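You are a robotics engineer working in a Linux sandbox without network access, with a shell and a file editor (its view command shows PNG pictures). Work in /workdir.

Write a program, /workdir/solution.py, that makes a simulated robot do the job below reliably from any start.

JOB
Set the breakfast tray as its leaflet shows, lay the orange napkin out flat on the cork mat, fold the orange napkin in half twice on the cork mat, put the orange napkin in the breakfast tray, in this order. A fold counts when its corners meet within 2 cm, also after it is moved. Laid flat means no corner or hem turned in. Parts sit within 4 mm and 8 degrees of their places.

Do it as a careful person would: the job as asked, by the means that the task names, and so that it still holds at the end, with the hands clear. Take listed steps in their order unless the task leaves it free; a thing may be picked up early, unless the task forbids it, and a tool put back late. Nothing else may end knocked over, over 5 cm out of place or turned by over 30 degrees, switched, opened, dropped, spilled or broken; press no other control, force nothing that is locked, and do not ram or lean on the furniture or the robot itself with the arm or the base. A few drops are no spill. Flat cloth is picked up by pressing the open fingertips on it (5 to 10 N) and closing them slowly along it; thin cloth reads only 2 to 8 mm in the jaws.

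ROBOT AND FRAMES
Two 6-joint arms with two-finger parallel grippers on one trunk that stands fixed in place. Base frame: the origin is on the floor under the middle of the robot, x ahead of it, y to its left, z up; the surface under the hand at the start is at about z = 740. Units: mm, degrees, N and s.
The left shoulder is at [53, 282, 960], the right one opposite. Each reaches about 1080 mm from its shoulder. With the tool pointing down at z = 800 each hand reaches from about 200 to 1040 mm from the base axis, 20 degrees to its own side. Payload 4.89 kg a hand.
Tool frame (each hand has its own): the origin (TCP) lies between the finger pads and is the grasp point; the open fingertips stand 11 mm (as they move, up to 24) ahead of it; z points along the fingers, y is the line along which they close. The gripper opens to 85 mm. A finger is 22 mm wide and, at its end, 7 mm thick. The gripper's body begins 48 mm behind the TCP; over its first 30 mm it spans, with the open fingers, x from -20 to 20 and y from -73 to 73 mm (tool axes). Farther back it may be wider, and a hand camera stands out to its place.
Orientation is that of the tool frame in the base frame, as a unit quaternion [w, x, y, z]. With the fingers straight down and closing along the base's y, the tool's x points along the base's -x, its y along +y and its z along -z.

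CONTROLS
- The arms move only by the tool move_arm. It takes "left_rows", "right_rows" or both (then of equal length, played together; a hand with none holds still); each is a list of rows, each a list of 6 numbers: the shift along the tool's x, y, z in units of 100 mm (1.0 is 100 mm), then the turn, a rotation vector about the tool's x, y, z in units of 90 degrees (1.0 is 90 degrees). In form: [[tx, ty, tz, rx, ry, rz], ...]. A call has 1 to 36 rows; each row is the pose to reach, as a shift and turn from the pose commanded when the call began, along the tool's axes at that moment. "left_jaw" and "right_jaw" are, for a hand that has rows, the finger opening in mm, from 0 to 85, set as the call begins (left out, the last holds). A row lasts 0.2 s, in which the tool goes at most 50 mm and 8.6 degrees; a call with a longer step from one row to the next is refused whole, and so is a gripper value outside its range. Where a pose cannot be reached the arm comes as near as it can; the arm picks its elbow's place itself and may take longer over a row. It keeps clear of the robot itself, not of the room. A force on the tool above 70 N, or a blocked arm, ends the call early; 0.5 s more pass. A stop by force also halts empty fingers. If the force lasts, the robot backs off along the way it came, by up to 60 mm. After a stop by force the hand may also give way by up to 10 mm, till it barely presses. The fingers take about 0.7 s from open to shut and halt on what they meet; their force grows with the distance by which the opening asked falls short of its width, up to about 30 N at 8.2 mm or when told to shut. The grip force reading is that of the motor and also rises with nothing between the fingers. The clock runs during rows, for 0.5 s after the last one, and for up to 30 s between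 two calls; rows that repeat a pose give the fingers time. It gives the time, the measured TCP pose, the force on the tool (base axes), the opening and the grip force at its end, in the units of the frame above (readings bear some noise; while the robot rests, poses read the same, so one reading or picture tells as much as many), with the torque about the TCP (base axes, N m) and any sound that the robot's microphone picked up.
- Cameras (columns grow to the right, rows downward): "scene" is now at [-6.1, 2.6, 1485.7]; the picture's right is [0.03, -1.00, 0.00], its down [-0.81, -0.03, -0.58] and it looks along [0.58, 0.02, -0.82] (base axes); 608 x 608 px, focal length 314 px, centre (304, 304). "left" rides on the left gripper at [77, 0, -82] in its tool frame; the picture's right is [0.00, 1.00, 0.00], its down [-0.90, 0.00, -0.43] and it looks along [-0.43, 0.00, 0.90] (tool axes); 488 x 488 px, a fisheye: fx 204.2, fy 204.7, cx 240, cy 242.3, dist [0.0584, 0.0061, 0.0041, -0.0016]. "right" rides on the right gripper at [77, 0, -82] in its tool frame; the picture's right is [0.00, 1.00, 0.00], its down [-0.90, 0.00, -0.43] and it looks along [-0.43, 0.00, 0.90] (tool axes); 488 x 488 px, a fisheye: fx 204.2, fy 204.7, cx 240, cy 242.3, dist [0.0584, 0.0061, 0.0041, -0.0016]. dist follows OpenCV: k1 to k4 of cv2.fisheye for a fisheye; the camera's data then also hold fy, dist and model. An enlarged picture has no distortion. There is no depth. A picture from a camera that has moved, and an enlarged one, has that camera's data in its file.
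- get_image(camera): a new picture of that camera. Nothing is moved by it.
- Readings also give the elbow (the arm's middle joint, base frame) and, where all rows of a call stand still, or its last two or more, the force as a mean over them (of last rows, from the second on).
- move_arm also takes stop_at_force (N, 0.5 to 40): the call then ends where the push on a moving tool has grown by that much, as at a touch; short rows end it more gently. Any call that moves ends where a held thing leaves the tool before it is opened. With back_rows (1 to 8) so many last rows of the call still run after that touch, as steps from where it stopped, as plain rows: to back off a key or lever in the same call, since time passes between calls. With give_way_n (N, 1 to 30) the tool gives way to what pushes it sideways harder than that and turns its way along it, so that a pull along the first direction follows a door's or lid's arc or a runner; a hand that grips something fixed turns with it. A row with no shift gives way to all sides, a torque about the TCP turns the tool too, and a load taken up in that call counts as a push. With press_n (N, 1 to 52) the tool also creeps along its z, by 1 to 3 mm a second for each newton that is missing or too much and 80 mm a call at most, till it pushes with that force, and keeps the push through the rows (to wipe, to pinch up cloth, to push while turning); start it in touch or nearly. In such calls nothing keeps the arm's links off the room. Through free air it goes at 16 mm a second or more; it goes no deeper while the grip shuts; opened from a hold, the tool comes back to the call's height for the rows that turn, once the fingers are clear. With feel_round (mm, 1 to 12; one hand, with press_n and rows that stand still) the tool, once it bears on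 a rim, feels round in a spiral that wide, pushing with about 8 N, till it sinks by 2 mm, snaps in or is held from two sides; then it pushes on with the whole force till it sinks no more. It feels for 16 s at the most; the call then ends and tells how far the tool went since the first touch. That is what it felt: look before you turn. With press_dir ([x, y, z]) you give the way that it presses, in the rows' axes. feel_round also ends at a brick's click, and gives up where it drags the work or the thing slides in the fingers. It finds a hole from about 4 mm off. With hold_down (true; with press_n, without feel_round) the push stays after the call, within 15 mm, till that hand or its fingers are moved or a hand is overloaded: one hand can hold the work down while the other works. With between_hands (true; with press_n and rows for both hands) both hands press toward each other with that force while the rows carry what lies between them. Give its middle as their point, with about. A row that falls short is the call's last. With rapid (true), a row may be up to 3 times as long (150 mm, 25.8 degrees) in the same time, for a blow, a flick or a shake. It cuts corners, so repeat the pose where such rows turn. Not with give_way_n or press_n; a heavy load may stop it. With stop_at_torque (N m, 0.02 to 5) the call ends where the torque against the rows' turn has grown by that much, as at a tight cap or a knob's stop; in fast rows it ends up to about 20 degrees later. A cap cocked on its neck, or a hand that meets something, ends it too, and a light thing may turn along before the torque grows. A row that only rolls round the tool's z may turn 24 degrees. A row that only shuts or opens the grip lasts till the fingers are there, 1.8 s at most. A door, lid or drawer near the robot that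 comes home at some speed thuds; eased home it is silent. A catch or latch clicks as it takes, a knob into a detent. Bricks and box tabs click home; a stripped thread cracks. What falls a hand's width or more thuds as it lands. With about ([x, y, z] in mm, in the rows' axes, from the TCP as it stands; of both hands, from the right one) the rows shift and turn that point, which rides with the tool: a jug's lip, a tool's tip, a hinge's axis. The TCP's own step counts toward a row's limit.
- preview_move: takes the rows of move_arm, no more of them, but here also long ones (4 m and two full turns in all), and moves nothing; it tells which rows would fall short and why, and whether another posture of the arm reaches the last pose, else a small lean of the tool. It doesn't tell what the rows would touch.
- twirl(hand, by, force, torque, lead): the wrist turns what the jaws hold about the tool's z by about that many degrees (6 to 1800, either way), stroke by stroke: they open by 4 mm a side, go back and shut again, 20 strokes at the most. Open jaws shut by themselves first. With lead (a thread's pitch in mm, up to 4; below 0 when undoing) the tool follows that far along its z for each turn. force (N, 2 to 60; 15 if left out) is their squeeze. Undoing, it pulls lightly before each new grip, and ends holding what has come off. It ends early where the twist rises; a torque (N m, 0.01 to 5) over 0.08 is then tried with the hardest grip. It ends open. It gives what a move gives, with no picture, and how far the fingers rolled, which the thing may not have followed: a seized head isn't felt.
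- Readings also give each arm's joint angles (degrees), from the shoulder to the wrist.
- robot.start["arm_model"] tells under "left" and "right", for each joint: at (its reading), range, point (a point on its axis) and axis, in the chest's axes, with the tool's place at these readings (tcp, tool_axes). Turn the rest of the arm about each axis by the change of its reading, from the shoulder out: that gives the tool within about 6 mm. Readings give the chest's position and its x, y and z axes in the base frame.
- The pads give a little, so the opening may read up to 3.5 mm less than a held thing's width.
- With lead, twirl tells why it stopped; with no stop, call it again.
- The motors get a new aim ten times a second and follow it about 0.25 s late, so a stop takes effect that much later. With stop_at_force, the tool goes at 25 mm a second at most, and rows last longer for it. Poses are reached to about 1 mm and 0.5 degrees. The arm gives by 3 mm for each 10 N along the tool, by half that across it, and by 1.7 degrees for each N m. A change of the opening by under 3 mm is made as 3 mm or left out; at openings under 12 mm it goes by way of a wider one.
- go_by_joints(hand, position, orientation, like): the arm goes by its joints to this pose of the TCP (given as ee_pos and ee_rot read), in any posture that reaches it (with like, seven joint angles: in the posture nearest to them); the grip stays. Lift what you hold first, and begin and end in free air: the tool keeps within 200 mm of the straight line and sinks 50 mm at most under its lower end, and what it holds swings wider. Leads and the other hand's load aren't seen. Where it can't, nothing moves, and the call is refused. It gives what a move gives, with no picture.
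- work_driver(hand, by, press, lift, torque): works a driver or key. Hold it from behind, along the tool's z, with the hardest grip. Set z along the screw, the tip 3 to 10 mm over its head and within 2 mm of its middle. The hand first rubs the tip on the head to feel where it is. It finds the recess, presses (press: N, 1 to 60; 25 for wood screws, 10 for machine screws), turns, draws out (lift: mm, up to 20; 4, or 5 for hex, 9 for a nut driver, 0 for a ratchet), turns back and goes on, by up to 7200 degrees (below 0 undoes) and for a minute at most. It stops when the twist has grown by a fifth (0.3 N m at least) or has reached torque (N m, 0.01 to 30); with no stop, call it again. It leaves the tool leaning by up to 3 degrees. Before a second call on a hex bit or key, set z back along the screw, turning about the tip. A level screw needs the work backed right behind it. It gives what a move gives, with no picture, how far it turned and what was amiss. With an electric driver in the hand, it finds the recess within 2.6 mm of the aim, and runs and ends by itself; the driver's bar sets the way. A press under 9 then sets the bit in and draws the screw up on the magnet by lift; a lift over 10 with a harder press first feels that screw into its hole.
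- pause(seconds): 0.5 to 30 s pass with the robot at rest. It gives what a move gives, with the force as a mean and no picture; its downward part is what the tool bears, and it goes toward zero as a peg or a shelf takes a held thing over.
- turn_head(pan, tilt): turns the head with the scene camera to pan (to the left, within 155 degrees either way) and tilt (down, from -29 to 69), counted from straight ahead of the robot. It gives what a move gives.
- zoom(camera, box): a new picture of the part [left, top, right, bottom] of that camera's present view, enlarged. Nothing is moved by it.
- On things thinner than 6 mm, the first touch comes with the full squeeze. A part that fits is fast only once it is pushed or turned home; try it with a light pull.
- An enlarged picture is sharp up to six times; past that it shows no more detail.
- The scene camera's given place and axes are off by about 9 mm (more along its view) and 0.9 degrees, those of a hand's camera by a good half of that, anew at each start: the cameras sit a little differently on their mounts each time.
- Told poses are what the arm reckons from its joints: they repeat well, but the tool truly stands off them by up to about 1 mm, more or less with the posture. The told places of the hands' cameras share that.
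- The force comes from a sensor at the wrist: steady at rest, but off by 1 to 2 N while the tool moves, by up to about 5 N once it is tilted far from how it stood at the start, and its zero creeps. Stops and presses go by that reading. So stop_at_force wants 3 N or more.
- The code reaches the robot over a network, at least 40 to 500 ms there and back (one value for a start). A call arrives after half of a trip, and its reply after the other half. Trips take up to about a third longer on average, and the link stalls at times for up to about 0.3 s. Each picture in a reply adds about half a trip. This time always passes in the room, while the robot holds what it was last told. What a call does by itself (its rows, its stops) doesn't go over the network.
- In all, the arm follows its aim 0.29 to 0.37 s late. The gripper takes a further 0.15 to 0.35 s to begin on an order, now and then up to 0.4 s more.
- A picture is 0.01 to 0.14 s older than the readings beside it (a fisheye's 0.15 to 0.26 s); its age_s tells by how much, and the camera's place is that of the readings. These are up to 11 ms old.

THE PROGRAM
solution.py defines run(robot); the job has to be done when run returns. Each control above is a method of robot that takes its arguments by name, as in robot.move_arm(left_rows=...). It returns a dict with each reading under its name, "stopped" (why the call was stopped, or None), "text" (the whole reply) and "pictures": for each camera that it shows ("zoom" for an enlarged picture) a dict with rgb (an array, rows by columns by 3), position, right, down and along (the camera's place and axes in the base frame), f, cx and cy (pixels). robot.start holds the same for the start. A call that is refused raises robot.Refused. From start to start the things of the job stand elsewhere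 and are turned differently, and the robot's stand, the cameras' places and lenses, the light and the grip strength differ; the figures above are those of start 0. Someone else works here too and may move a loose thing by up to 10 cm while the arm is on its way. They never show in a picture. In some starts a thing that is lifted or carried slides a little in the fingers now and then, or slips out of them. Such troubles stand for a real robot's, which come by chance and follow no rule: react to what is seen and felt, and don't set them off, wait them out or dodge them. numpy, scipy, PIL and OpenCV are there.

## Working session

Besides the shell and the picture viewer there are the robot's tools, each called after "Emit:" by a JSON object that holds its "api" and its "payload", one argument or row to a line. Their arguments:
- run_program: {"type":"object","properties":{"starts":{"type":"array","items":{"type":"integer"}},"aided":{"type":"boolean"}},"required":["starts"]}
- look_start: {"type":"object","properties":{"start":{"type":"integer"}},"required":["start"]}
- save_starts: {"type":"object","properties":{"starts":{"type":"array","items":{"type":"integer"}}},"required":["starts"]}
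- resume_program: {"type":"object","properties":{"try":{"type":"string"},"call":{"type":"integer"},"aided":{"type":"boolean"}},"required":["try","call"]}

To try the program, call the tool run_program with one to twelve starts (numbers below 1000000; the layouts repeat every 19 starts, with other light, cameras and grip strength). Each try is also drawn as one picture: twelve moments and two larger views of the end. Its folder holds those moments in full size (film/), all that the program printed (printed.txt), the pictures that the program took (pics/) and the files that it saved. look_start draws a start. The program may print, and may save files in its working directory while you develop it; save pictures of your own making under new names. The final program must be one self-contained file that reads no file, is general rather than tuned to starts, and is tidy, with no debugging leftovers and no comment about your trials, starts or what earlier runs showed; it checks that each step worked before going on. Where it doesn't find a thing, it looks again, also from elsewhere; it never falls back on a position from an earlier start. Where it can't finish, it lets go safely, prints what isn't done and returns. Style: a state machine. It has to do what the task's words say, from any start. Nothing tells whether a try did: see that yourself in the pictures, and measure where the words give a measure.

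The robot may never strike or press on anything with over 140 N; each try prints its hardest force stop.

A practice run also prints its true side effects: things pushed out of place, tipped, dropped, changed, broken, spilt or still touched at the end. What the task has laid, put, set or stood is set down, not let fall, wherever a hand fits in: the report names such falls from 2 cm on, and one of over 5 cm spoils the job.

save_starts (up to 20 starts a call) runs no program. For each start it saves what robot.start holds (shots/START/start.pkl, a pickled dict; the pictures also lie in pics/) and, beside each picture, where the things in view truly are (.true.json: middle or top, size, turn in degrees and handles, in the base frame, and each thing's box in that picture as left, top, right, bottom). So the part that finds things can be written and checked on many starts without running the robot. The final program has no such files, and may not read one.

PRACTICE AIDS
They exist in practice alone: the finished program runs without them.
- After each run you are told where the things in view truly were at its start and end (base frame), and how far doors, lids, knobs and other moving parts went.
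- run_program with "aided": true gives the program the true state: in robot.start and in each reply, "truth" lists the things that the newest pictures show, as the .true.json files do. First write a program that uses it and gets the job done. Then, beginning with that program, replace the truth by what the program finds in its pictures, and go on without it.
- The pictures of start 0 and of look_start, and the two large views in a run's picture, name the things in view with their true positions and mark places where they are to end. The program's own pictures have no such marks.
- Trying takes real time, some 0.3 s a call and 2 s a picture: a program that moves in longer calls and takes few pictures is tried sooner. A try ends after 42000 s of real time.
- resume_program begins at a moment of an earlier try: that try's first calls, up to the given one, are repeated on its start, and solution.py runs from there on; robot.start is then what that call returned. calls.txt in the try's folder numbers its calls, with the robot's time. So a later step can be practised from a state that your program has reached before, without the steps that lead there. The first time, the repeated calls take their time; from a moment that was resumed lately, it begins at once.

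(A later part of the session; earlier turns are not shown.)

```bash
cd /workdir/dev; cat p7_napkin.py
```

```text
PINCH_OPENING = 52.0
PINCH_FORCE = 7.0

# depth: how far inside the cloth's outline the middle of the open fingers comes down.
# sweep: the inner finger stays put while the outer one sweeps all layers into the jaws.
Pinch = namedtuple("Pinch", "opening depth sweep")
ON_TOP = Pinch(42.0, 0.0, False)
AT_CORNER = Pinch(52.0, 20.0, False)
ALL_LAYERS_AT_EDGE = Pinch(40.0, 15.5, True)
ALL_LAYERS_AT_CORNER = Pinch(48.0, 19.5, True)

RIDGE = 16.0
LOWER_HALF_EXTRA = 8.0
FLAP_OVERSHOOT = 3.0


def gathered(pinch):
    """How much of the cloth lies beyond the hold that a pinch gives."""
    return pinch.depth + pinch.opening / 2


def turned_to(yaw, closing):
    """The hand's heading nearest to `yaw` at which its fingers close along the bearing `closing`."""
    return yaw + wrap(closing - 90.0 - yaw, 180.0)


def poised(hand, hold, opening, height):
    """The pose that has both fingertips at the same height above a hold."""
    down = leaning(hand, hold, opening, level_tips=True)
    return within_reach(hand, Pose(down.p + (height + 11 * abs(down.R[2, 0])) * UP, down.R))


class ClothHandling(TraySetting):
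    """The moves by which the hands watch, pinch, carry and lay the napkin."""

    def __init__(self, body):
        super().__init__(body)
        self.holds = {}

    def effort(self, tips):
        """How awkward it is to have the fingertips at {hand: place}."""
        cost = sum(strain(hand, tip) ** 2 / 50 + 0.01 * norm(tip - shoulder(hand)) for hand, tip in tips.items())
        if len(tips) == 2:
            outward = bearing(sum(unit(tip - shoulder(hand)) for hand, tip in tips.items()))
            cost += 4 * (wrap(bearing(tips["left"] - tips["right"]) - outward - 90) / 45) ** 8
        return cost

    def share_out(self, items, place=lambda item: item):
        """Gives one or two items to the hands that reach their places best."""
        options = [dict(zip(hands, items)) for hands in itertools.permutations(SIDE, len(items))]
        return min(options, key=lambda option: self.effort({hand: place(option[hand]) for hand in option}))

    def best_hand(self, *places):
        return min((hand for hand in SIDE if hand not in self.holds),
                   key=lambda hand: sum(self.effort({hand: place}) for place in places))

    def approach(self, goals, jaws):
        """Brings hands to their goals, once an idle hand is out of their way."""
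        idle = {hand: self.parking(hand) for hand in SIDE if hand not in goals and hand not in self.holds}
        return (self.body.travel({**idle, **goals}, HOVER_Z, jaws=jaws, settle=2)
                or all(self.body.travel(group, HOVER_Z, settle=2) for group in (idle, goals) if group))

    def watch(self, around, half):
        """The napkin as a free hand sees it from above, or None."""
        hand = self.best_hand(around)
        yaw = bearing(around - shoulder(hand))
        self.approach({hand: camera_over(hand, at_height(around, TABLE_Z + 1.2 * half), yaw)}, 85)
        return find_cloth(self.body.zoom(hand, circle(around, half)), around, 1.3 * half)

    def surface(self, point):
        return at_height(point, MAT_Z if self.mat.outside_by(point) < 0
                         else TRAY_FLOOR_Z if self.tray.outside_by(point) < 0 else TABLE_Z)

    def pinch(self, corners, kind, look=False):
        """Pinches the cloth at {hand: corner}; tells whether every hand has got it."""
        body, opening = self.body, kind.opening
        sweep, steps = (opening / 2, 3) if kind.sweep else (0.0, 1)

        def hold(hand, further=0.0):
            corner = corners[hand]
            easy = bearing(corner.tip - shoulder(hand))
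            if len(corners) == 2:
                easy += 0.7 * wrap(bearing(SIDE[hand] * (corners["right"].tip - corners["left"].tip)) - easy)
            tip = self.surface(corner.tip + (kind.depth + further) * heading(corner.inward))
            return Hold(tip, turned_to(easy, corner.inward))

        def pose(hand, height):
            place, turn = poised(hand, hold(hand), opening, height)
            outer_finger_down = spin(heading(corners[hand].inward - 90), 1.5 * kind.sweep)
            return Pose(place, outer_finger_down @ turn)

        if not self.approach({hand: pose(hand, 110 if look else 45) for hand in corners}, opening):
            return False
        if look:
            views = {hand: find_cloth(body.zoom(hand, circle(corner.tip, 65)), corner.tip, 90)
                     for hand, corner in corners.items()}
            corners = {hand: cloth and cloth.same_corner(corners[hand]) for hand, cloth in views.items()}
        if not (all(corners.values()) and body.move({hand: [pose(hand, 5)] for hand in corners}, speed=120)):
            return False
        body.stay(corners, 3, press_n=PINCH_FORCE)
        for jaws in np.linspace(opening, 0, steps + 1)[1:]:
            body.nudge({hand: sweep / steps * heading(corner.inward) for hand, corner in corners.items()},
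                       3, jaws, press_n=PINCH_FORCE)
        self.holds.update({hand: hold(hand, sweep) for hand in corners})
        return self.gripping()

    def gripping(self):
        return all(self.body.opening(hand) > 0.4 for hand in self.holds)

    def carry(self, stages, speed=200.0):
        """Takes the holding hands through [{hand: hold}]; tells whether they still have the cloth."""
        paths = {hand: [] for hand in self.holds}
        for stage in stages:
            count = 1 + int(max(max(norm(stage[hand].tip - hold.tip) / (speed * ROW_SECONDS),
                                    abs(stage[hand].yaw - hold.yaw) / ROW_TURN) for hand, hold in self.holds.items()))
            for hand, hold in self.holds.items():
                steps = zip(*(np.linspace(now, then, count + 1) for now, then in zip(hold, stage[hand])))
                paths[hand] += [leaning(hand, Hold(*step)) for step in steps][1:]
            self.holds = dict(stage)
        return self.body.move(paths, speed=245) and self.gripping()

    def lifted(self, height):
        return {hand: Hold(at_height(hold.tip, MAT_Z + height), hold.yaw) for hand, hold in self.holds.items()}

    def release(self, hands=SIDE):
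        """Lowers the hands that still carry cloth, opens them, and lifts them off."""
        body = self.body
        hands = [hand for hand in hands if self.holds.pop(hand, None)]
        drops = {hand: MAT_Z + 50 - body.pose(hand).p[2] for hand in hands if body.opening(hand) > 0.4}
        if any(drop < -10 for drop in drops.values()):
            body.move({hand: [within_reach(hand, body.shifted(hand, drop * UP))] for hand, drop in drops.items()}, 150)
        if hands:
            body.stay(hands, 2, jaws=PINCH_OPENING)
            body.move({hand: [body.raised(hand, HOVER_Z - 50)] for hand in hands}, speed=100)

    def stroke(self, starts, ways, length, height, opening):
        """Brushes the cloth with the fingers from {hand: hold} along {hand: bearing}, just clear of it."""
        def pose(hand, along):
            tip, yaw = starts[hand]
            hold = Hold(at_height(tip + along * heading(ways[hand]), MAT_Z + height), yaw)
            pose = leaning(hand, hold, opening)
            return Pose(pose.p + np.abs(pose.R[2, :2]) @ (11, opening / 2 + 7) * UP, pose.R)

        self.body.move({hand: [pose(hand, 0), pose(hand, length)] for hand in starts}, speed=50)

    def abreast(self, middle, way, width):
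        """The places of the holding hands on either side of `middle`, across the bearing `way`."""
        if len(self.holds) == 1:
            return dict.fromkeys(self.holds, middle)
        return self.share_out([middle + side * width / 2 * heading(way + 90.0) for side in (-1, 1)])

    def lay_effort(self, tail, way, width, length, drag):
        ends = self.abreast(tail + length * heading(way), way, width)
        starts = {hand: tip + (length + 15) * UP - (length + drag) * heading(way) for hand, tip in ends.items()}
        local = self.mat.local(np.array([*ends.values(), *starts.values()]))
        astray = np.maximum(np.maximum((-195, -185) - local, local - (210, 400)), 0)
        return self.effort(ends) + self.effort(starts) / 2 + np.sum(astray ** 2) / 10

    def plan_lay(self, width, length, drag, worker):
        """Where to leave the cloth's tail for the worker hand, and which way to draw it."""
        def cost(option):
            tail, way = option
            ends = self.abreast(tail + length * heading(way), way, width)
            tails = tail + np.outer((-30, 110), heading(way))
            widest = self.mat.local(tail + 0.5 * length * heading(way))
            return (self.lay_effort(tail, way, width, length, drag)
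                    + 3 * self.effort({**ends, worker: tail}) + 0.05 * norm(tail - self.mat.centre)
                    + 5 * np.maximum(self.mat.outside_by(tails), 0).sum() + np.sum(np.minimum(widest + 50, 0) ** 2) / 5)

        spots = itertools.product(range(-120, 151, 30), repeat=2)
        return min(((self.mat.point(*spot, MAT_Z), self.mat.yaw + turn)
                    for spot in spots for turn in range(0, 360, 15)), key=cost)

    def tauten(self):
        """Draws the hands apart till they feel the cloth between them; tells how much width that gained."""
        apart = unit(self.holds["left"].tip - self.holds["right"].tip)

        def wider(by):
            return {hand: Hold(tip + by / 2 * SIDE[hand] * apart, yaw) for hand, (tip, yaw) in self.holds.items()}

        def span():
            return (self.body.fingertips("left") - self.body.fingertips("right")) @ apart

        before = span()
        self.body.move({hand: [leaning(hand, hold)] for hand, hold in wider(130).items()}, speed=10, stop_at_force=3.5)
        gain = span() - before - 5
        self.holds = wider(gain)
        return gain

    def lay(self, tail, way, width, length, drag, slack=False, by_corners=False):
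        """Lets the held cloth hang free, then draws it along `way` while lowering it."""
        def stages(yaws, *path):
            return [{hand: Hold(tail + ahead * heading(way) + width / 2 * side + height * UP, yaws[hand])
                     for hand, side in sides.items()} for ahead, height in path]

        head = tail + length * heading(way)
        sides = {hand: unit(tip - head) for hand, tip in self.abreast(head, way, width).items()}
        if len(sides) == 1:
            hanging = {hand: turned_to(bearing(head - shoulder(hand)), way) for hand in sides}
        else:
            turn = wrap(bearing(sides["left"]) - bearing(self.holds["left"].tip - self.holds["right"].tip))
            hanging = {hand: hold.yaw + turn for hand, hold in self.holds.items()}
        lying = hanging
        if by_corners:
            hanging = {hand: turned_to(yaw, way) for hand, yaw in hanging.items()}
            lying = {hand: turned_to(yaw, bearing(sides[hand] + heading(way))) for hand, yaw in hanging.items()}
        free, touching, low = (-drag, length + 20), (20 - drag / 2, length - 25), (length - drag / 2, 25)
        if not (self.carry([self.lifted(0.7 * length)]) and self.carry(stages(hanging, free) * 5)):
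            return False
        if slack:
            width += self.tauten()
        return (self.carry(stages(hanging, free, touching) + stages(lying, low), 130)
                and self.carry(stages(lying, (length - 15, 15), (length, 6), (length, 6)), 80))


class NapkinSpreading(ClothHandling):
    """States that lay the napkin out flat on the mat."""

    def __init__(self, body):
        super().__init__(body)
        self.cloth = self.expected = self.tail = None
        self.creased_side = self.turned_area = 0.0

    def find_napkin(self):
        tries = self.attempt("find the napkin", 8)
        self.release()
        cloth = self.watch(self.mat.point(0, (260, 0, -300, 400)[tries % 4], MAT_Z), 300)
        if cloth is None:
            return self.find_napkin
        self.expected = cloth.centre
        return self.inspect_napkin

    def inspect_napkin(self):
        self.attempt("lay the napkin out flat", 24)
        self.release()
        self.cloth = cloth = self.watch(self.expected, 250)
        if cloth is None:
            return self.find_napkin
        self.expected, moved = cloth.centre, norm(cloth.centre - self.expected)
        if moved > 80:
            return self.inspect_napkin
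        whole = (NAPKIN_SIDE - 12, NAPKIN_SIDE + 12)
        if cloth.measures(whole, whole, 9) and self.mat.outside_by(cloth.outline).max() < -3:
            return self.fold_once
        worth_turning = cloth.area > np.clip(1.05 * self.turned_area, *vec(0.55, 0.86) * NAPKIN_SIDE ** 2)
        return self.take_corners if worth_turning and cloth.hems() else self.take_heap

    def take_heap(self):
        self.turned_area = 0.0
        hand = self.best_hand(self.cloth.centre)
        middle = Corner(self.cloth.centre, bearing(self.cloth.centre - shoulder(hand)) + 90)
        return self.draw_out if self.pinch({hand: middle}, ON_TOP) else self.inspect_napkin

    def draw_out(self):
        """Hangs the napkin from one hand and lays it out long; a corner ends up as its tail."""
        length = 1.41 * NAPKIN_SIDE - gathered(AT_CORNER)
        (holder,), (worker,) = self.holds, set(SIDE) - set(self.holds)
        tail, way = self.plan_lay(0, length, 100, worker)
        self.expected = tail + 200 * heading(way)
        if not self.lay(tail, way, 0, length, 100):
            return self.inspect_napkin
        self.cloth = self.watch(tail + 80 * heading(way), 200)
        if self.cloth is None:
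            return self.inspect_napkin
        self.tail = self.cloth.farthest_corner(-heading(way))
        return self.take_edge if norm(self.tail.tip - self.holds[holder].tip) > length - 40 else self.take_tail

    def take_tail(self):
        self.attempt("get hold of a corner of the napkin", 20)
        self.release()
        got = self.pinch({self.best_hand(self.tail.tip): self.tail}, AT_CORNER, look=True)
        return self.draw_out if got else self.inspect_napkin

    def take_edge(self):
        """With a corner held, hangs the napkin askew from a far edge, so that the next corner trails."""
        cloth, hand = self.cloth, self.best_hand(self.tail.tip)
        runs = {way: cloth.straight_run(self.tail, way) for way in (-1, 1)}
        way = max(runs, key=runs.get)
        edge = cloth.corner((self.tail.index + way * max(runs[way] - 30, 65)) % len(cloth.outline))
        if not self.pinch({hand: Corner(edge.tip + 14 * heading(edge.inward), edge.inward + 90)}, ON_TOP):
            return self.inspect_napkin
        width = norm(level(self.holds["left"].tip - self.holds["right"].tip)) - 20
        tail, way = self.plan_lay(width, 0.8 * NAPKIN_SIDE, 70, hand)
        self.expected = tail + 140 * heading(way)
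        if not self.lay(tail, way, width, 0.8 * NAPKIN_SIDE, 70, slack=True):
            return self.inspect_napkin
        self.release([hand])
        self.cloth = self.watch(tail + 30 * heading(way), 190)
        self.tail = self.cloth and self.cloth.farthest_corner(-heading(way))
        (held,) = self.holds.values()
        return self.take_next_corner if self.tail and norm(self.tail.tip - held.tip) > 190 else self.inspect_napkin

    def take_next_corner(self):
        if self.pinch({self.best_hand(self.tail.tip): self.tail}, AT_CORNER, look=True):
            self.spread()
        return self.inspect_napkin

    def take_corners(self):
        """Takes the best hem by its corners, and turns the napkin over like a page."""
        def grips(hem):
            return self.share_out([self.cloth.corner_between(*hem[k:k + 3]) for k in (0, 1)], lambda grip: grip.tip)

        def flaws(hem):
            awkward = self.effort({hand: grip.tip for hand, grip in grips(hem).items()})
            return abs(norm(hem[2] - hem[1]) - NAPKIN_SIDE) + sum(map(self.cloth.gap_to, hem[1:3])) + 0.02 * awkward

        hem = min(self.cloth.hems(), key=flaws)
        self.turned_area = self.cloth.area
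        if self.pinch(grips(hem), AT_CORNER, look=True):
            self.spread(np.sign(np.cross(hem[0] - hem[1], self.holds["left"].tip - self.holds["right"].tip)[2]))
        return self.inspect_napkin

    def spread(self, sense=0):
        """Lays the napkin square on the mat by the two corners in hand, and brushes them out.

        With `sense` 1 the left hand stays on the left of the way it goes, with -1 on the right.
        """
        inset = gathered(AT_CORNER) / 1.5
        width, length = NAPKIN_SIDE - 2 * inset - 25, NAPKIN_SIDE - inset

        def cost(lay):
            ends = self.abreast(lay[0] + length * heading(lay[1]), lay[1], width)
            return self.lay_effort(*lay) + 1500 * (sense * (ends["left"] - ends["right"]) @ heading(lay[1] + 90) < 0)

        self.expected = self.mat.point(0, 0, MAT_Z)
        lay = min(((self.expected - (NAPKIN_SIDE / 2 + 14) * heading(way), way, width, length, 60)
                   for way in self.mat.yaw + np.arange(0, 360, 90)), key=cost)
        self.creased_side = lay[1]
        if self.lay(*lay, slack=True, by_corners=True):
            holds, self.holds = self.holds, {}
            self.body.stay(holds, jaws=PINCH_OPENING)
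            outward = {hand: bearing(hold.tip - self.expected) for hand, hold in holds.items()}
            self.stroke(holds, outward, 75, 2.5, PINCH_OPENING)


class NapkinServing(NapkinSpreading):
    """States that fold the napkin and put it in the tray."""

    def __init__(self, body):
        super().__init__(body)
        self.closed_side = None

    def fold_once(self):
        """Pinches up both ends of the fold line, and lays the two hanging halves down on each other."""
        middles = self.cloth.sides().mean(1)
        ends = min((self.share_out(line) for line in (middles[0::2], middles[1::2])), key=self.effort)
        across = ends["left"] - ends["right"]
        inset, half = 7.0, NAPKIN_SIDE / 2

        def cost(lay):
            crease = lay[0] + half * heading(lay[1])
            overhang = self.mat.outside_by(Slab((half, NAPKIN_SIDE, 0), *(lay[0] + crease)[:2] / 2, lay[1]).vertices())
            return (self.lay_effort(*lay) + 4 * self.effort({"right": crease}) + 30 * max(overhang.max() + 15, 0)
                    + 0.3 * abs(self.tray.local(crease)[0]) + 1000 * max(heading(lay[1]) @ self.tray.left, 0)
                    + 200 * heading(lay[1]) @ heading(self.creased_side))

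        forward = self.mat.yaw + 90 * round(wrap(bearing(across) - 90 - self.mat.yaw) / 90)
        lay = min(((self.mat.point(*spot, MAT_Z), way, norm(across) - 2 * inset, half - RIDGE, 70)
                   for spot in itertools.product(range(-160, 161, 20), repeat=2) for way in (forward, forward + 180)),
                  key=cost)
        tail, way = lay[:2]
        closing = way + wrap(bearing(across) - 90 - way, 180.0)
        grips = {hand: Corner(end - SIDE[hand] * inset * unit(across) - LOWER_HALF_EXTRA / 2 * heading(closing), closing)
                 for hand, end in ends.items()}
        if not (self.pinch(grips, ON_TOP) and self.lay(*lay)):
            return self.inspect_napkin
        self.release()
        self.closed_side, self.expected = heading(way), tail + half / 2 * heading(way)
        self.cloth = self.watch(self.expected, 210)
        folded = self.cloth and self.cloth.measures((half - 9, half + 6), (NAPKIN_SIDE - 11, NAPKIN_SIDE + 14), 12)
        return self.fold_twice if folded else self.inspect_napkin

    def fold_twice(self):
        """Takes one end of the folded strip by its middle, and turns it over onto the other end."""
        ends = sorted(self.cloth.sides(), key=lambda side: norm(side[1] - side[0]))[:2]
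        ends = [side[np.argsort(side @ self.closed_side)] for side in ends]
        first, last = sorted((self.cloth.edge(side, 68) for side in ends),
                             key=lambda edge: (self.tray.left + 0.3 * self.tray.ahead) @ edge.tip)
        goal = last.tip + (gathered(ALL_LAYERS_AT_EDGE) - FLAP_OVERSHOOT) * heading(last.inward)
        hand = self.best_hand(first.tip, goal)
        if not self.pinch({hand: first}, ALL_LAYERS_AT_EDGE):
            return self.inspect_napkin
        start, yaw = self.holds[hand]
        arc = [{hand: Hold(start + share * (goal - start) + height * UP, yaw)}
               for share, height in ((0.08, 30), (0.35, 95), (0.6, 100), (0.8, 60), (0.95, 25), (1, 8), (1, 8))]
        if not (self.carry(arc[:1], 100) and self.carry(arc[1:4], 100) and self.carry(arc[4:], 80)):
            return self.inspect_napkin
        self.release()
        self.closed_side = unit(self.closed_side + heading(last.inward))
        self.expected = last.tip + NAPKIN_SIDE / 4 * heading(last.inward)
        self.flatten(hand, min(self.cloth.frame(), key=lambda corner: corner @ self.closed_side))
        return self.check_square

    def flatten(self, hand, corner):
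        """Brushes the loose corners outward with shut fingers, and presses them down."""
        out = bearing(-self.closed_side)
        start = Hold(corner - 70 * heading(out), turned_to(bearing(corner - shoulder(hand)), out))
        self.body.travel({hand: leaning(hand, Hold(start.tip + 35 * UP, start.yaw))}, HOVER_Z - 50, jaws=0)
        self.stroke({hand: start}, {hand: out}, 63, 6, 0)
        self.body.stay([hand], 8, press_n=PINCH_FORCE)
        self.body.move({hand: [self.body.raised(hand, HOVER_Z - 70)]}, speed=60)

    def is_square(self):
        side = (NAPKIN_SIDE / 2 - 12, NAPKIN_SIDE / 2 + 12)
        return self.cloth is not None and self.cloth.measures(side, side, 16)

    def check_square(self):
        self.cloth = self.watch(self.expected, 160)
        return self.serve if self.is_square() else self.inspect_napkin

    def serve(self):
        """Draws the folded napkin by its closed corner, low over the rim and into the tray."""
        self.attempt("put the napkin in the tray", 6)
        frame = self.cloth.frame()
        corner = self.cloth.corner_between(*np.roll(frame, 1 - np.argmax(frame @ self.closed_side), axis=0)[:3])
        if self.pinch({"right": corner}, ALL_LAYERS_AT_CORNER):
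            start, yaw = self.holds["right"]
            final_yaw = yaw + wrap(self.tray.yaw + 90 - corner.inward)
            stages = [{"right": Hold(self.tray.point(0, left, MAT_Z + height), final_yaw)}
                      for left, height in ((270, 45), (120, 45), (40, 40), (-30, 12))
                      if left < max(self.tray.local(start)[1] - 50, 0)]
            if self.carry([self.lifted(20)], 100) and self.carry(stages, 80):
                self.closed_side = -self.tray.left
            self.expected = at_height(self.body.pose("right").p - 65 * self.closed_side, TRAY_FLOOR_Z)
        self.release()
        return self.check_served

    def check_served(self):
        self.cloth = self.watch(self.expected, 160)
        if not self.is_square():
            return self.inspect_napkin
        return self.serve if self.tray.outside_by(self.cloth.outline).max() > 0 else None
```

```bash
cd /workdir/dev; cat p1_base.py p5_body.py
```

```text
"""Sets the breakfast tray, then spreads, folds and serves the napkin.

Lengths are in mm, angles in degrees, and places in the robot's base frame.
"""
import itertools
from collections import Counter, namedtuple

import cv2
import numpy as np
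from scipy.optimize import least_squares
from scipy.spatial.transform import Rotation

UP = np.array([0.0, 0.0, 1.0])
SIDE = {"left": 1, "right": -1}

TABLE_Z = 740.0
MAT_SIZE = (380.0, 380.0, 3.0)
TRAY_SIZE = (240.0, 330.0, 24.0)
MAT_Z = TABLE_Z + MAT_SIZE[2]
TRAY_FLOOR_Z = TABLE_Z + 6.0

Pose = namedtuple("Pose", "p R")
Hold = namedtuple("Hold", "tip yaw")


# ---------------------------------------------------------------- geometry

def vec(*values):
    return np.array(values, float)


def norm(v):
    return np.linalg.norm(v, axis=-1)


def unit(v):
    return v / np.maximum(norm(v), 1e-9)[..., None]


def at_height(p, z):
    return vec(p[0], p[1], z)


def level(v):
    return at_height(v, 0.0)


def heading(angle):
    a = np.radians(angle)
    return np.stack([np.cos(a), np.sin(a), np.zeros_like(a)], -1)


def bearing(v):
    return np.degrees(np.arctan2(v[..., 1], v[..., 0]))


def wrap(angle, period=360.0):
    return (angle + period / 2) % period - period / 2


def spin(axis, angle):
    return Rotation.from_rotvec(unit(axis) * np.radians(angle)).as_matrix()


def tool_down(yaw):
    """Fingers straight down, closing across the heading `yaw`, with the camera behind."""
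    return spin(UP, yaw) @ np.diag([-1.0, 1.0, -1.0])


def circle(centre, radius, count=24):
    return centre + radius * heading(np.arange(count) * 360.0 / count)


class Slab:
    """A box that lies on the table; `ahead` and `left` are its own axes."""

    def __init__(self, size, x, y, yaw):
        self.size, self.place, self.yaw = size, vec(x, y, yaw), yaw
        self.centre = vec(x, y, TABLE_Z)
        self.ahead, self.left = heading(yaw), heading(yaw + 90.0)

    def point(self, ahead, left, z=TABLE_Z):
        return at_height(self.centre + ahead * self.ahead + left * self.left, z)

    def local(self, points):
        return (points - self.centre) @ np.column_stack([self.ahead, self.left])

    def outside_by(self, points):
        return (np.abs(self.local(points)) - vec(*self.size[:2]) / 2).max(-1)

    def vertices(self):
        a, b, h = self.size
        return np.array([self.point(i * a / 2, j * b / 2, TABLE_Z + k * h)
                         for i in (-1, 1) for j in (-1, 1) for k in (0, 1)])


# ----------------------------------------------------------------- cameras

class View:
    """A picture with its camera; `error` (shift, turn) corrects the camera's told place."""

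    def __init__(self, picture, error=(0.0,) * 6):
        self.picture, self.rgb = picture, picture["rgb"]
        told = np.column_stack([picture["right"], picture["down"], picture["along"]])
        self.position = picture["position"] + told @ error[:3]
        self.axes = told @ Rotation.from_rotvec(np.radians(error[3:])).as_matrix()
        self.focal = vec(picture["f"], picture.get("fy", picture["f"]))
        self.middle = vec(picture["cx"], picture["cy"])
        self.dist = picture.get("dist")

    def _bent(self, angle):
        return angle * np.polyval(np.r_[self.dist[::-1], 1.0], angle ** 2)

    def project(self, points):
        q = (points - self.position) @ self.axes
        if self.dist is None:
            return self.middle + self.focal * q[..., :2] / np.maximum(q[..., 2:], 1.0)
        angle = np.arctan2(norm(q[..., :2]), q[..., 2])
        return self.middle + self.focal * unit(q[..., :2]) * self._bent(angle)[..., None]

    def slopes(self, pixels):
        q = (pixels - self.middle) / self.focal
        if self.dist is None:
            return q
        angles = np.linspace(0.0, 1.5, 300)
        return unit(q) * np.tan(np.interp(norm(q), self._bent(angles), angles))[..., None]

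    def on_plane(self, pixels, z):
        rays = self.slopes(pixels) @ self.axes[:, :2].T + self.axes[:, 2]
        return self.position + rays * ((z - self.position[2]) / rays[..., 2:])

    def pixels_per_mm(self, z):
        """The scale, in the picture's middle, of things at this height."""
        return self.focal[0] * self.axes[2, 2] / (z - self.position[2])

    def holds(self, pixels, margin=2):
        return np.all((pixels >= margin) & (pixels < len(self.rgb) - margin), -1)

    def shows(self, points, margin=2):
        return self.holds(self.project(points), margin)

    def sample(self, image, points):
        return sample(image, self.project(points))

    def zoom_box(self, points):
        """The square of this view whose enlargement frames the points most tightly."""
        size = len(self.rgb)
        wanted = self.slopes(np.clip(self.project(points), 1, size - 1))
        centres = np.arange(8, size, 6)
        x, y, half = (g.ravel() for g in np.meshgrid(centres, centres, np.arange(20, size // 2, 5)))
        fits = (np.minimum(x, y) >= half) & (np.maximum(x, y) + half <= size)
        boxes = np.column_stack([x - half, y - half, x + half, y + half])[fits]
        corners = self.slopes(boxes[:, [[0, 1], [2, 1], [0, 3], [2, 3]]])
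        low, high = corners.min(1), corners.max(1)
        centre, span = (low + high) / 2, (high - low).max(1) / 2
        needed = np.maximum(wanted.max(0) - centre, centre - wanted.min(0)).max(1)
        return boxes[np.argmin(span + 20 * np.maximum(needed - span, 0))].tolist()


def sample(image, pixels):
    grid = np.float32(pixels if pixels.ndim == 3 else pixels[None])
    values = cv2.remap(image, grid[..., 0], grid[..., 1], cv2.INTER_LINEAR)
    return values if pixels.ndim == 3 else values[0]


class Plan:
    """A square grid on a level plane, to look at a picture from straight above."""

    def __init__(self, centre, half, step=1.0):
        self.origin, self.step = centre - vec(half, half, 0), step
        cells = np.arange(int(2 * half / step) + 1)
        self.points = self.point(np.stack(np.meshgrid(cells, cells), -1))

    def point(self, cells):
        return self.origin + self.step * (np.asarray(cells, float) @ np.eye(2, 3))


# ------------------------------------------------------------------- robot

ROW_SECONDS = 0.2
ROW_TURN = 8.0
CALL_ROWS = 36
TRAVEL_SPEED = 230.0
JOINT_RANGE = vec((-165, 165), (-90, 107), (16, 162), (-60, 268), (25, 155), (-170, 170))


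def shoulder(hand):
    return vec(60.0, 420.0 * SIDE[hand], 960.0)


def tip_length(opening):
    """How far the fingertips stand ahead of the TCP."""
    return np.sqrt(57.15 ** 2 - (opening / 2 - 5.8) ** 2) - 32.8


def joint_angles(hand, pose):
    """The arm's angles for a pose with the elbow up, or None beyond its reach."""
    upper, fore, offset, knuckle, tool = 425.0, 392.0, 134.0, 100.0, 242.0
    x, z = pose.R[:, 0], pose.R[:, 2]
    wrist = pose.p - tool * z - shoulder(hand)
    if norm(wrist[:2]) < offset + 5:
        return None
    swing = bearing(wrist) + SIDE[hand] * np.degrees(np.arcsin(offset / norm(wrist[:2])))
    out, hinge = heading(swing), heading(swing + 90.0)
    link = unit(np.cross(z, hinge))
    joint = wrist - knuckle * link
    bend = ((joint @ out) ** 2 + joint[2] ** 2 - upper ** 2 - fore ** 2) / (2 * upper * fore)
    if abs(bend) > 1:
        return None
    elbow = np.arccos(bend)
    lift = np.arctan2(joint @ out, joint[2]) - np.arctan2(fore * np.sin(elbow), upper + fore * bend)
    pitch = lift + elbow + np.arctan2(link[2], link @ out)
    roll = SIDE[hand] * np.arctan2(np.cross(link, x) @ z, -link @ x)
    return np.r_[-SIDE[hand] * swing, np.degrees([lift, elbow, pitch, np.arccos(z @ hinge), roll])]


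def reaches(hand, pose):
    angles = joint_angles(hand, pose)
    return angles is not None and bool(np.all((angles > JOINT_RANGE[:, 0]) & (angles < JOINT_RANGE[:, 1])))


def within_reach(hand, pose):
    """The pose, shifted toward a comfortable distance from the shoulder as far as needed."""
    easy = at_height(shoulder(hand) + 550 * unit(level(pose.p - shoulder(hand))), pose.p[2])
    shifted = (Pose(pose.p + share * (easy - pose.p), pose.R) for share in np.linspace(0, 1, 60))
    return next((option for option in shifted if reaches(hand, option)), pose)


def strain(hand, tip):
    """How far a place for the fingertips lies outside the hand's easy reach."""
    arm = tip + 250 * UP - shoulder(hand)
    return max(0.0, norm(arm) - 860, 340 - norm(level(arm)))


def leaning(hand, hold, opening=0.0, level_tips=False):
    """The most upright pose that brings the fingertips to `hold`."""
    outward = bearing(hold.tip - shoulder(hand))
    yaw = np.clip(hold.yaw, *(outward + 10 * SIDE[hand] + vec(-158, 158)))
    if level_tips:
        outward += wrap(yaw - outward, 180.0)
    turns = (spin(heading(outward - 90), lean) @ tool_down(yaw) for lean in sorted(range(-20, 76, 2), key=abs))
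    poses = [Pose(hold.tip - tip_length(opening) * R[:, 2], R) for R in turns]
    return next((pose for pose in poses if reaches(hand, pose)), None) or within_reach(hand, poses[30])


def between(a, b, share):
    turn = Rotation.from_matrix(a.R.T @ b.R).as_rotvec()
    return Pose(a.p + share * (b.p - a.p), a.R @ Rotation.from_rotvec(share * turn).as_matrix())


def turn_between(a, b):
    return np.degrees(Rotation.from_matrix(a.R.T @ b.R).magnitude())


def yaw_of(pose):
    return bearing(pose.R[:, 1]) - 90.0


class Body:
    """The robot's arms and cameras, in base-frame poses."""

    def __init__(self, robot):
        self.robot, self.readings = robot, robot.start
        self.errors = {camera: np.zeros(6) for camera in ("scene", *SIDE)}
        self.full_views = {}

    def pose(self, hand):
        w, x, y, z = self.readings[hand + "_ee_rot"]
        return Pose(vec(*self.readings[hand + "_ee_pos"]), Rotation.from_quat([x, y, z, w]).as_matrix())

    def opening(self, hand):
        return self.readings[hand + "_opening"]

    def fingertips(self, hand):
        pose = self.pose(hand)
        return pose.p + tip_length(self.opening(hand)) * pose.R[:, 2]

    def shifted(self, hand, shift):
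        pose = self.pose(hand)
        return Pose(pose.p + shift, pose.R)

    def raised(self, hand, z):
        return within_reach(hand, self.shifted(hand, max(z - self.pose(hand).p[2], 0) * UP))

    def _call(self, rows, jaws, **options):
        for hand in rows:
            options[hand + "_rows"] = np.asarray(rows[hand]).tolist()
            if jaws is not None:
                options[hand + "_jaw"] = float(jaws)
        self.readings = self.robot.move_arm(**options)
        return self.readings["stopped"] is None

    def nudge(self, shifts, rows=1, jaws=None, **options):
        """Shifts hands by {hand: vector} from where they were last told to be."""
        ends = {hand: np.r_[shift @ self.pose(hand).R / 100, 0, 0, 0] for hand, shift in shifts.items()}
        return self._call({hand: np.linspace(0, end, rows + 1)[1:] for hand, end in ends.items()}, jaws, **options)

    def stay(self, hands, rows=1, jaws=None, **options):
        return self.nudge(dict.fromkeys(hands, np.zeros(3)), rows, jaws, **options)

    def move(self, paths, speed=TRAVEL_SPEED, jaws=None, settle=0, **options):
        """Takes hands through {hand: [poses]} in step with each other; tells whether they arrived."""
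        steps = [{hand: self.pose(hand) for hand in paths}]
        for k in range(max(map(len, paths.values()))):
            legs = {hand: (steps[-1][hand], path[min(k, len(path) - 1)]) for hand, path in paths.items()}
            count = max(max(norm(b.p - a.p) / (speed * ROW_SECONDS), turn_between(a, b) / ROW_TURN)
                        for a, b in legs.values())
            steps += [{hand: between(*leg, share) for hand, leg in legs.items()}
                      for share in np.linspace(0, 1, int(count) + 2)[1:]]
        steps = steps[1:] + steps[-1:] * settle
        while steps:
            rows = {hand: self._rows(hand, [step[hand] for step in steps[:CALL_ROWS]]) for hand in paths}
            count = min(map(len, rows.values()))
            if not self._call({hand: rows[hand][:count] for hand in paths}, jaws, **options):
                return False
            if any(norm(self.pose(hand).p - aim.p) > 12 for hand, aim in steps[count - 1].items()):
                return False
            steps, jaws = steps[count - 1:] if count < len(steps) else [], None
        return True

    def _rows(self, hand, poses):
        """The poses as rows, up to where their turn nears half a revolution."""
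        now = self.pose(hand)
        rows = (np.r_[(pose.p - now.p) @ now.R / 100, Rotation.from_matrix(now.R.T @ pose.R).as_rotvec() * 2 / np.pi]
                for pose in poses)
        return list(itertools.takewhile(lambda row: norm(row[3:]) < 1.9, rows))

    def route(self, hand, goal, height):
        """A way to `goal` that stays above `height` and turns the wrist through its middle."""
        start = self.raised(hand, height)
        over = within_reach(hand, Pose(at_height(goal.p, max(height, goal.p[2])), goal.R))
        middle = (start.p + over.p) / 2
        outward = bearing(middle - shoulder(hand)) + 12 * SIDE[hand]
        yaws = [wrap(yaw_of(pose) - outward) for pose in (start, over)]
        halfway = (Pose(middle, tool_down(outward + np.mean(yaws))) if abs(yaws[0] - yaws[1]) > 150
                   else between(start, over, 0.5))
        return [start, within_reach(hand, halfway), over, goal]

    def travel(self, goals, height, **options):
        return self.move({hand: self.route(hand, goal, height) for hand, goal in goals.items()}, **options)

    def turn_head(self, pan, tilt):
        self.readings = self.robot.turn_head(pan=float(pan), tilt=float(tilt))
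        self.full_views.pop("scene", None)

    def look(self, camera):
        picture = self.robot.get_image(camera=camera)["pictures"][camera]
        self.full_views[camera] = picture, self.pose(camera) if camera in SIDE else None
        return View(picture, self.errors[camera])

    def zoom(self, camera, points):
        """An enlarged view that frames the points."""
        if camera not in self.full_views:
            self.look(camera)
        picture, then = self.full_views[camera]
        if then is not None:
            now = self.pose(camera)
            points = then.p + (points - now.p) @ now.R @ then.R.T
        box = View(picture, self.errors[camera]).zoom_box(points)
        return View(self.robot.zoom(camera=camera, box=box)["pictures"]["zoom"], self.errors[camera])


def camera_over(hand, point, yaw):
    """The pose, at the point's height, that puts the hand's camera straight above the point."""
    return within_reach(hand, Pose(point + 77.0 * heading(yaw), tool_down(yaw)))
```

```bash
cd /workdir/dev; cat p4_cloth.py dbg.py e6.py e7.py res.py; cat ../rs ../mk ../lg; cat ../sm.py
```

```text
# ------------------------------------------------------------------ napkin

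NAPKIN_SIDE = 292.0

# inward: the bearing that halves the corner's angle; index: its place on the outline.
Corner = namedtuple("Corner", "tip inward angle index", defaults=(180.0, 0))


class Cloth:
    """The napkin's outline on the mat's level, as points 1 mm apart that run anticlockwise."""

    def __init__(self, outline):
        closed = np.vstack([outline, outline[:1]])
        if cv2.contourArea(np.float32(outline[:, :2]), oriented=True) < 0:
            closed = closed[::-1]
        along = np.r_[0, np.cumsum(norm(np.diff(closed, axis=0)))]
        self.outline = np.column_stack([np.interp(np.arange(along[-1]), along, c) for c in closed.T])
        flat = np.float32(self.outline[:, :2])
        moments = cv2.moments(flat)
        self.area = moments["m00"]
        self.centre = vec(moments["m10"] / self.area, moments["m01"] / self.area, outline[0, 2])

    def stretch(self, index, first, last):
        return self.outline[(index + np.linspace(first, last, abs(last - first) + 1).astype(int)) % len(self.outline)]

    def bends(self, span=24):
        """The inner angle at each point of the outline."""
        before, after = (np.roll(self.outline, k, axis=0) - self.outline for k in (span, -span))
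        return (bearing(before) - bearing(after)) % 360

    def corner(self, index):
        tip = self.outline[index]
        sides = [unit(self.stretch(index, 22 * k, 40 * k).mean(0) - self.stretch(index, 4 * k, 22 * k).mean(0))
                 for k in (-1, 1)]
        inward = unit(np.cross(UP, sides[1] - sides[0]))
        near = self.stretch(index, -10, 10)
        tip = tip + inward * ((near - tip) @ inward).min()
        return Corner(tip, bearing(inward), np.degrees(np.arccos(sides[0] @ sides[1])), index)

    def corners(self, widest=125):
        bends = self.bends()
        sharpest = np.min([np.roll(bends, k) for k in range(-18, 19)], axis=0)
        return [self.corner(index) for index in np.flatnonzero((bends == sharpest) & (bends < widest))]

    def farthest_corner(self, direction):
        """The corner that stands out most that way; sharp ones count as farther."""
        return self.corner(int(np.argmax(self.outline @ direction - 0.4 * np.maximum(self.bends(), 95))))

    def same_corner(self, corner):
        """This outline's match for a corner, or a point of an edge, seen in another picture."""
        offsets = self.outline - corner.tip
        out = -offsets @ heading(corner.inward) - 0.4 * np.abs(offsets @ heading(corner.inward + 90))
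        near = norm(offsets) < 25
        return self.corner(int(np.argmax(np.where(near, out, -np.inf)))) if near.any() else None

    def frame(self):
        """The corners, in turn, where the straight parts of a four-sided outline would meet."""
        yaw = cv2.minAreaRect(np.float32(self.outline[:, :2]))[2]
        marks = sorted(int(np.argmax(self.outline @ heading(yaw + turn))) for turn in (45, 135, 225, 315))
        lines = []
        for mark, length in zip(marks, np.diff(marks, append=marks[0] + len(self.outline))):
            side = self.stretch(mark, int(0.12 * length), int(0.88 * length) + 2)
            dx, dy, x, y = cv2.fitLine(np.float32(side[:, :2]), cv2.DIST_L1, 0, 0.01, 0.01).ravel()
            lines.append(vec(-dy, dx, dy * x - dx * y))
        crossings = np.cross(np.roll(lines, 1, axis=0), lines)
        return np.array([at_height(p / (p[2] or 1e-9), self.centre[2]) for p in crossings])

    def gap_to(self, point):
        return norm(self.outline - point).min()

    def sides(self):
        frame = self.frame()
        return np.stack([frame, np.roll(frame, -1, axis=0)], 1)

    def measures(self, short, long, bluntness):
        """Whether the outline is a rectangle with sides in these ranges and no corner cut off by more."""
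        frame = self.frame()
        lengths = np.sort(norm(frame - np.roll(frame, 1, axis=0)))
        return (short[0] < lengths[0] and lengths[1] < short[1] and long[0] < lengths[2] and lengths[3] < long[1]
                and abs(norm(frame[0] - frame[2]) - norm(frame[1] - frame[3])) < 20
                and max(map(self.gap_to, frame)) < bluntness
                and self.area > 0.96 * cv2.contourArea(np.float32(frame[:, :2])))

    def edge(self, side, along):
        """The point of a side that lies `along` from its first end, as a place to pinch."""
        point, across = side[0] + along * unit(side[1] - side[0]), bearing(side[1] - side[0]) + 90.0
        inward = bearing(self.centre - side.mean(0))
        return Corner(self.outline[np.argmin(norm(self.outline - point))], inward + wrap(across - inward, 180.0))

    def corner_between(self, before, apex, after):
        """Where the outline crosses the line that halves an angle of its frame, as a place to pinch."""
        inward = unit(unit(before - apex) + unit(after - apex))
        return Corner(apex + inward * ((self.outline - apex) @ inward).min(), bearing(inward))

    def hems(self):
        """The long straight sides, each as the frame's corners in turn with its own two in the middle."""
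        def is_hem(ring):
            lengths = norm(np.diff(ring, axis=0))
            return (-70 < lengths[1] - NAPKIN_SIDE < 25 and 125 < lengths.min() and lengths.max() < 400
                    and max(map(self.gap_to, np.linspace(*ring[1:3], 7)[1:-1])) < 10)

        return list(filter(is_hem, (np.roll(self.frame(), k, axis=0) for k in range(4))))

    def straight_run(self, corner, way):
        """How far the outline runs on from a corner before it turns again."""
        ahead = np.roll(self.bends(), -corner.index)[way * np.arange(45, 130)]
        return 45 + int(np.argmin(ahead)) if ahead.min() < 150 else 130


def find_cloth(view, around, half):
    """The largest orange patch within `half` of a place, or None."""
    plan = Plan(around, half, half / 500)
    mask = view.sample(255 * Colours(view.rgb).mask(-5, 24.5, 0.28), plan.points) > 127
    mask = cv2.morphologyEx(np.uint8(mask), cv2.MORPH_CLOSE, disc(2))
    found = outlines(cv2.morphologyEx(mask, cv2.MORPH_OPEN, disc(2)))
    if not found or cv2.contourArea(found[0]) * plan.step ** 2 < 400:
        return None
    return Cloth(plan.point(found[0][::4, 0]))


# ---- dev logging
import time, pickle, traceback
np.set_printoptions(precision=1, suppress=True, linewidth=200)
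T0=time.time()
def LOG(*a):
    with open('log.txt','a') as f: print(*a,file=f)
class Spy:
    def __init__(s,r):
        s._r=r; s.start=r.start; s.Refused=r.Refused; s.n=0; s.truth=r.start.get('truth'); s.t=0; s.npic=0
        if 'left_ee_pos' not in s.start: s.start=s.pause(seconds=0.5)
    def thing(s,n,key='centre'): return next((t for t in s.truth or [] if t['name']==n and key in t),None)
    def __getattr__(s,name):
        def call(**k):
            r=getattr(s._r,name)(**k); s.n+=1; s.t=r.get('time_s',s.t)
            if r.get('truth'): s.truth=r['truth']
            m=f"  [{s.n} {s.t}s r{time.time()-T0:.0f}] {name} "+' '.join(f"{a.replace('left','l').replace('right','r')}={len(v) if a.endswith('rows') else (round(v,1) if isinstance(v,float) else v)}" for a,v in k.items() if a!='box')
            for h in SIDE:
                if h+'_rows' in k and h+'_ee_pos' in r: m+=f" | {h[0]} {r[h+'_ee_pos']} o{r[h+'_opening']} g{r[h+'_gripper_force']} F{r[h+'_ft_force']}"
            if r['pictures']: s.npic+=1; m+=f' PIC{s.npic}'
            for l in r['text'].split('\n'):
                if not l.startswith(('time_s','left_','right_','chest','head','left joints','right joints','taken')) and 'has an f' not in l and l.strip(): m+='\n     TEXT '+l[:200]
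            t=s.thing('orange napkin')
            if t and t.get('own_corners')!=s.__dict__.get('last'):
                s.last=t.get('own_corners'); m+=f"\n     nap {[[int(v) for v in c] for c in t['own_corners']]} {t.get('lies_open')} {t.get('top_z')}"
            LOG(m); return r
        return call
def traced(name,fmt=str):
    f=globals()[name]
    def g(*a,**k):
        r=f(*a,**k); LOG('    ->',name,fmt(r)); return r
    globals()[name]=g
traced('find_things',lambda r:[(t.kind,np.round(t.foot,1).tolist()) for t in r]); traced('triangulate'); traced('paleness')
traced('refine_slab',lambda r:(np.round(r[0].place,2).tolist(),round(r[1],2)))
def _cal(r):
    pickle.dump((r[0],r[1].place,r[2].place),open('cal.pkl','wb')); return ({k:np.round(v,3).tolist() for k,v in r[0].items()},np.round(r[1].place,2).tolist(),np.round(r[2].place,2).tolist(),round(r[3],2))
traced('calibrate',_cal)
def drive(job,state,until=(),limit=1e9):
    try:
        while state is not None and state.__name__ not in until and job.body.robot.t<limit:
            LOG('STATE',state.__name__); STATE[0]=state.__name__; n=state.__name__; state=state()
            if n.startswith(('fold_once','check_s','inspect')) and job.cloth is not None: report(job,n)
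    except Exception:
        LOG(traceback.format_exc()); print(traceback.format_exc()[-200:])
    return state

NPIC=[0]; STATE=['']
_fc=find_cloth
def find_cloth(view,around,half):
    cl=_fc(view,around,half); im=view.rgb.copy(); NPIC[0]+=1
    if cl:
        for c in cl.corners():
            a,b=np.int32(view.project(np.array([c.tip,c.tip-12*heading(c.inward)])))
            cv2.line(im,a,b,(0,255,0),2); cv2.putText(im,'%d'%c.angle,b,0,.6,(255,255,255),2)
        LOG('    -> cloth',NPIC[0],'area %.3f'%(cl.area/NAPKIN_SIDE**2),[(np.round(c.tip[:2]).tolist(),int(c.angle)) for c in cl.corners()] if half>100 else '')
    cv2.putText(im,STATE[0],(5,480),0,.8,(255,255,0),2)
    cv2.imwrite('c%02d%s.jpg'%(NPIC[0],'w' if half>100 else 'h'),im[...,::-1]); return cl

def snap(job,p,r=60):
    v=job.body.zoom('scene',circle(p,r)); NPIC[0]+=1; cv2.imwrite('c%02ds.jpg'%NPIC[0],v.rgb[...,::-1])
def report(job,what):
    t=job.body.robot.thing('orange napkin'); cl=job.cloth; f=cl.frame()
    m=f"RESULT {what} sides {norm(f-np.roll(f,1,0))} gaps {np.array([cl.gap_to(p) for p in f])}"
    if t:
        C=np.array(t['own_corners']); m+=f" | open {t['lies_open']} top {t['top_z']} z {C[:,2]} d01,12,23,30,02,13 {np.array([norm(C[a]-C[b]) for a,b in ((0,1),(1,2),(2,3),(3,0),(0,2),(1,3))])}"
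    LOG(m)
_tt=ClothHandling.tauten
def _tauten(job):
    g=_tt(job); LOG('    -> TAUT gain %.0f span %.0f'%(g,norm(job.holds['left'].tip-job.holds['right'].tip)),job.body.readings['left_ft_force'],job.body.readings['right_ft_force']); return g
ClothHandling.tauten=_tauten
def run(robot):
    spy=Spy(robot); job=NapkinServing(Body(spy)); job.waiting=[]
    s=drive(job,job.find_mat,limit=340)
    drive(job,s,until=('take_heap','take_tail','take_corners'),limit=480)
def plough(job,ring,tilt,clear=2.5):
    body=job.body; apex=ring[1]; out=-unit(unit(ring[0]-apex)+unit(ring[2]-apex))
    spots=job.share_out([apex,apex-330*out]); hand=min(spots,key=lambda h:norm(spots[h]-apex)); (other,)=set(SIDE)-{hand}
    R=spin(np.cross(out,UP),tilt)@tool_down(turned_to(bearing(apex-shoulder(hand)),bearing(out)))
    def pose(along,h):
        closing=R[:,1]*np.sign(R[:,1]@out)
        return Pose(apex+along*out+h*UP-tip_length(52)*R[:,2]+33*closing,R)
    pin=Hold(spots[other],turned_to(bearing(spots[other]-shoulder(other)),bearing(out)))
    LOG('  reach',reaches(hand,pose(-90,2)),reaches(hand,pose(10,2)),hand)
    body.travel({hand:pose(-90,40),other:poised(other,pin,52,40)},HOVER_Z,jaws=52,settle=1)
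    body.move({hand:[pose(-90,clear)],other:[poised(other,pin,52,3)]},speed=100)
    body.stay([other],2,press_n=6,hold_down=True)
    for a in (-50,-35,-20,-5,12):
        body.move({hand:[pose(a,clear)]},speed=40)
    body.nudge(dict.fromkeys(SIDE,40*UP),2)
    body.robot.pause(seconds=3)
def run(robot):
    spy,job=resumed(robot); job.expected=job.mat.point(0,0,MAT_Z); job.cloth=job.watch(job.expected,250); report(job,'start')
    f=job.cloth.frame()
    for k in range(4):
        LOG('STATE plough',f[k]); plough(job,np.roll(f,1-k,axis=0),30)
    job.cloth=job.watch(job.expected,250); report(job,'end')

def resumed(robot,cls=None):
    spy=Spy(robot); job=(cls or NapkinServing)(Body(spy)); job.waiting=[]
    e={k:np.array(v) for k,v in {'left': [0.5915456947479416, -0.3853637952999096, 2.099070350387118, -0.24265897536953035, -0.010283850630350196, -0.010031172378176172], 'right': [4.472717826928209, 0.027773375799978142, -2.05926717452901, -0.5727137251933473, -0.49200683965679703, 0.0963876999931023], 'scene': [7.311636393175399, -0.3094354972423012, -13.413330130669694, 0.9619289061604207, 0.746337750424064, -0.1465875038043239]}.items()}
    job.body.errors.update(e); job.mat=Slab(MAT_SIZE,*[612.3117477284031, -24.231762838492912, -0.04961801864340558]); job.tray=Slab(TRAY_SIZE,*[637.0759492135535, -409.7970036324192, -0.05442146503526563]); job.facing=0.7*job.mat.yaw
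    pickle.dump((e,job.mat.place,job.tray.place),open('cal.pkl','wb'))
    for h in SIDE:
        if 0.4<job.body.opening(h)<12:
            p=job.body.pose(h); job.holds[h]=Hold(p.p+24*p.R[:,2],wrap(yaw_of(p)))
    job.cloth=Cloth(circle(job.mat.point(0,0,MAT_Z),100)); job.napkin=job.cloth.centre
    return spy,job
#!/bin/bash
# ./rs TRYDIR driver.py : builds solution.py for resume_program with that try's calibration
cd /workdir
python3 - "$1" <<'P'
import pickle,sys
e,m,t=pickle.load(open('runs/%s/cal.pkl'%sys.argv[1],'rb'))
open('dev/res.py','w').write(f'''
def resumed(robot,cls=None):
    spy=Spy(robot); job=(cls or NapkinServing)(Body(spy)); job.waiting=[]
    e={{k:np.array(v) for k,v in {({k:v.tolist() for k,v in e.items()})}.items()}}
    job.body.errors.update(e); job.mat=Slab(MAT_SIZE,*{m.tolist()}); job.tray=Slab(TRAY_SIZE,*{t.tolist()}); job.facing=0.7*job.mat.yaw
    pickle.dump((e,job.mat.place,job.tray.place),open('cal.pkl','wb'))
    for h in SIDE:
        if 0.4<job.body.opening(h)<12:
            p=job.body.pose(h); job.holds[h]=Hold(p.p+24*p.R[:,2],wrap(yaw_of(p)))
    job.cloth=Cloth(circle(job.mat.point(0,0,MAT_Z),100)); job.napkin=job.cloth.centre
    return spy,job
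''')
P
./mk p1_base.py p2_see.py p3_parts.py p4_cloth.py p5_body.py p6_tray.py p7_napkin.py dbg.py res.py $2
#!/bin/bash
cd /workdir/dev; cat "$@" > ../solution.py; python3 -m py_compile ../solution.py; date
#!/bin/bash
cut -c1-220 runs/$1/log.txt | sed 's/F\[[^]]*\]//g; s/move_arm//; s/_rows//g; s/\.[0-9]\([],]\)/\1/g; s/, /,/g; s/ r[0-9]*\]/]/; s/  */ /g' | grep -v -E 'camera=|stops so far'
import sys,glob,re
# compact story of each try: states, pinch readings, openness
for d in sorted(glob.glob('runs/%s_*'%sys.argv[1]),key=lambda d:int(re.findall(r'start(\d+)',d)[0])):
    o=[]; op=''; last=''
    for l in open(d+'/log.txt'):
        if l.startswith('STATE'): o.append((op and '(%s)'%op[1:])+' '+l.split()[1]); op=''
        elif 'jaw=0.0' in l and 'press_n' in l:
            if min(map(float,re.findall(r' o(-?[\d.]+)',l)))<1: o.append('[miss]')
        elif l.startswith('     nap'): op=l.split()[-2]
        elif l.startswith('RESULT') and 'd01' in l and 'inspect' not in l:
            v=sorted(map(float,l.rsplit('[',1)[1].strip(']\n').split())); o.append('{%.0f,%.0f}'%(v[0],v[1]) if 'once' in l else '{%.0f}'%v[-1])
        elif 'TEXT' in l and ('left the' in l or 'reach' in l or 'short' in l or 'stopped' in l.lower()): o.append('!'+('L' if 'left the' in l else 'R' if 'reach' in l else 'S'))
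        elif 'Error' in l or 'Stuck' in l: o.append(l.strip()[:80])
        if l.startswith('  ['): last=l.split(']')[0]
    print(d[5:],last,''.join(o).replace('inspect_napkin','INS').replace('take_','').replace('draw_out','draw').replace(' find_mat','').replace(' find_tray','').replace(' calibrate_cameras','').replace('_napkin','').replace('_part',''))
```

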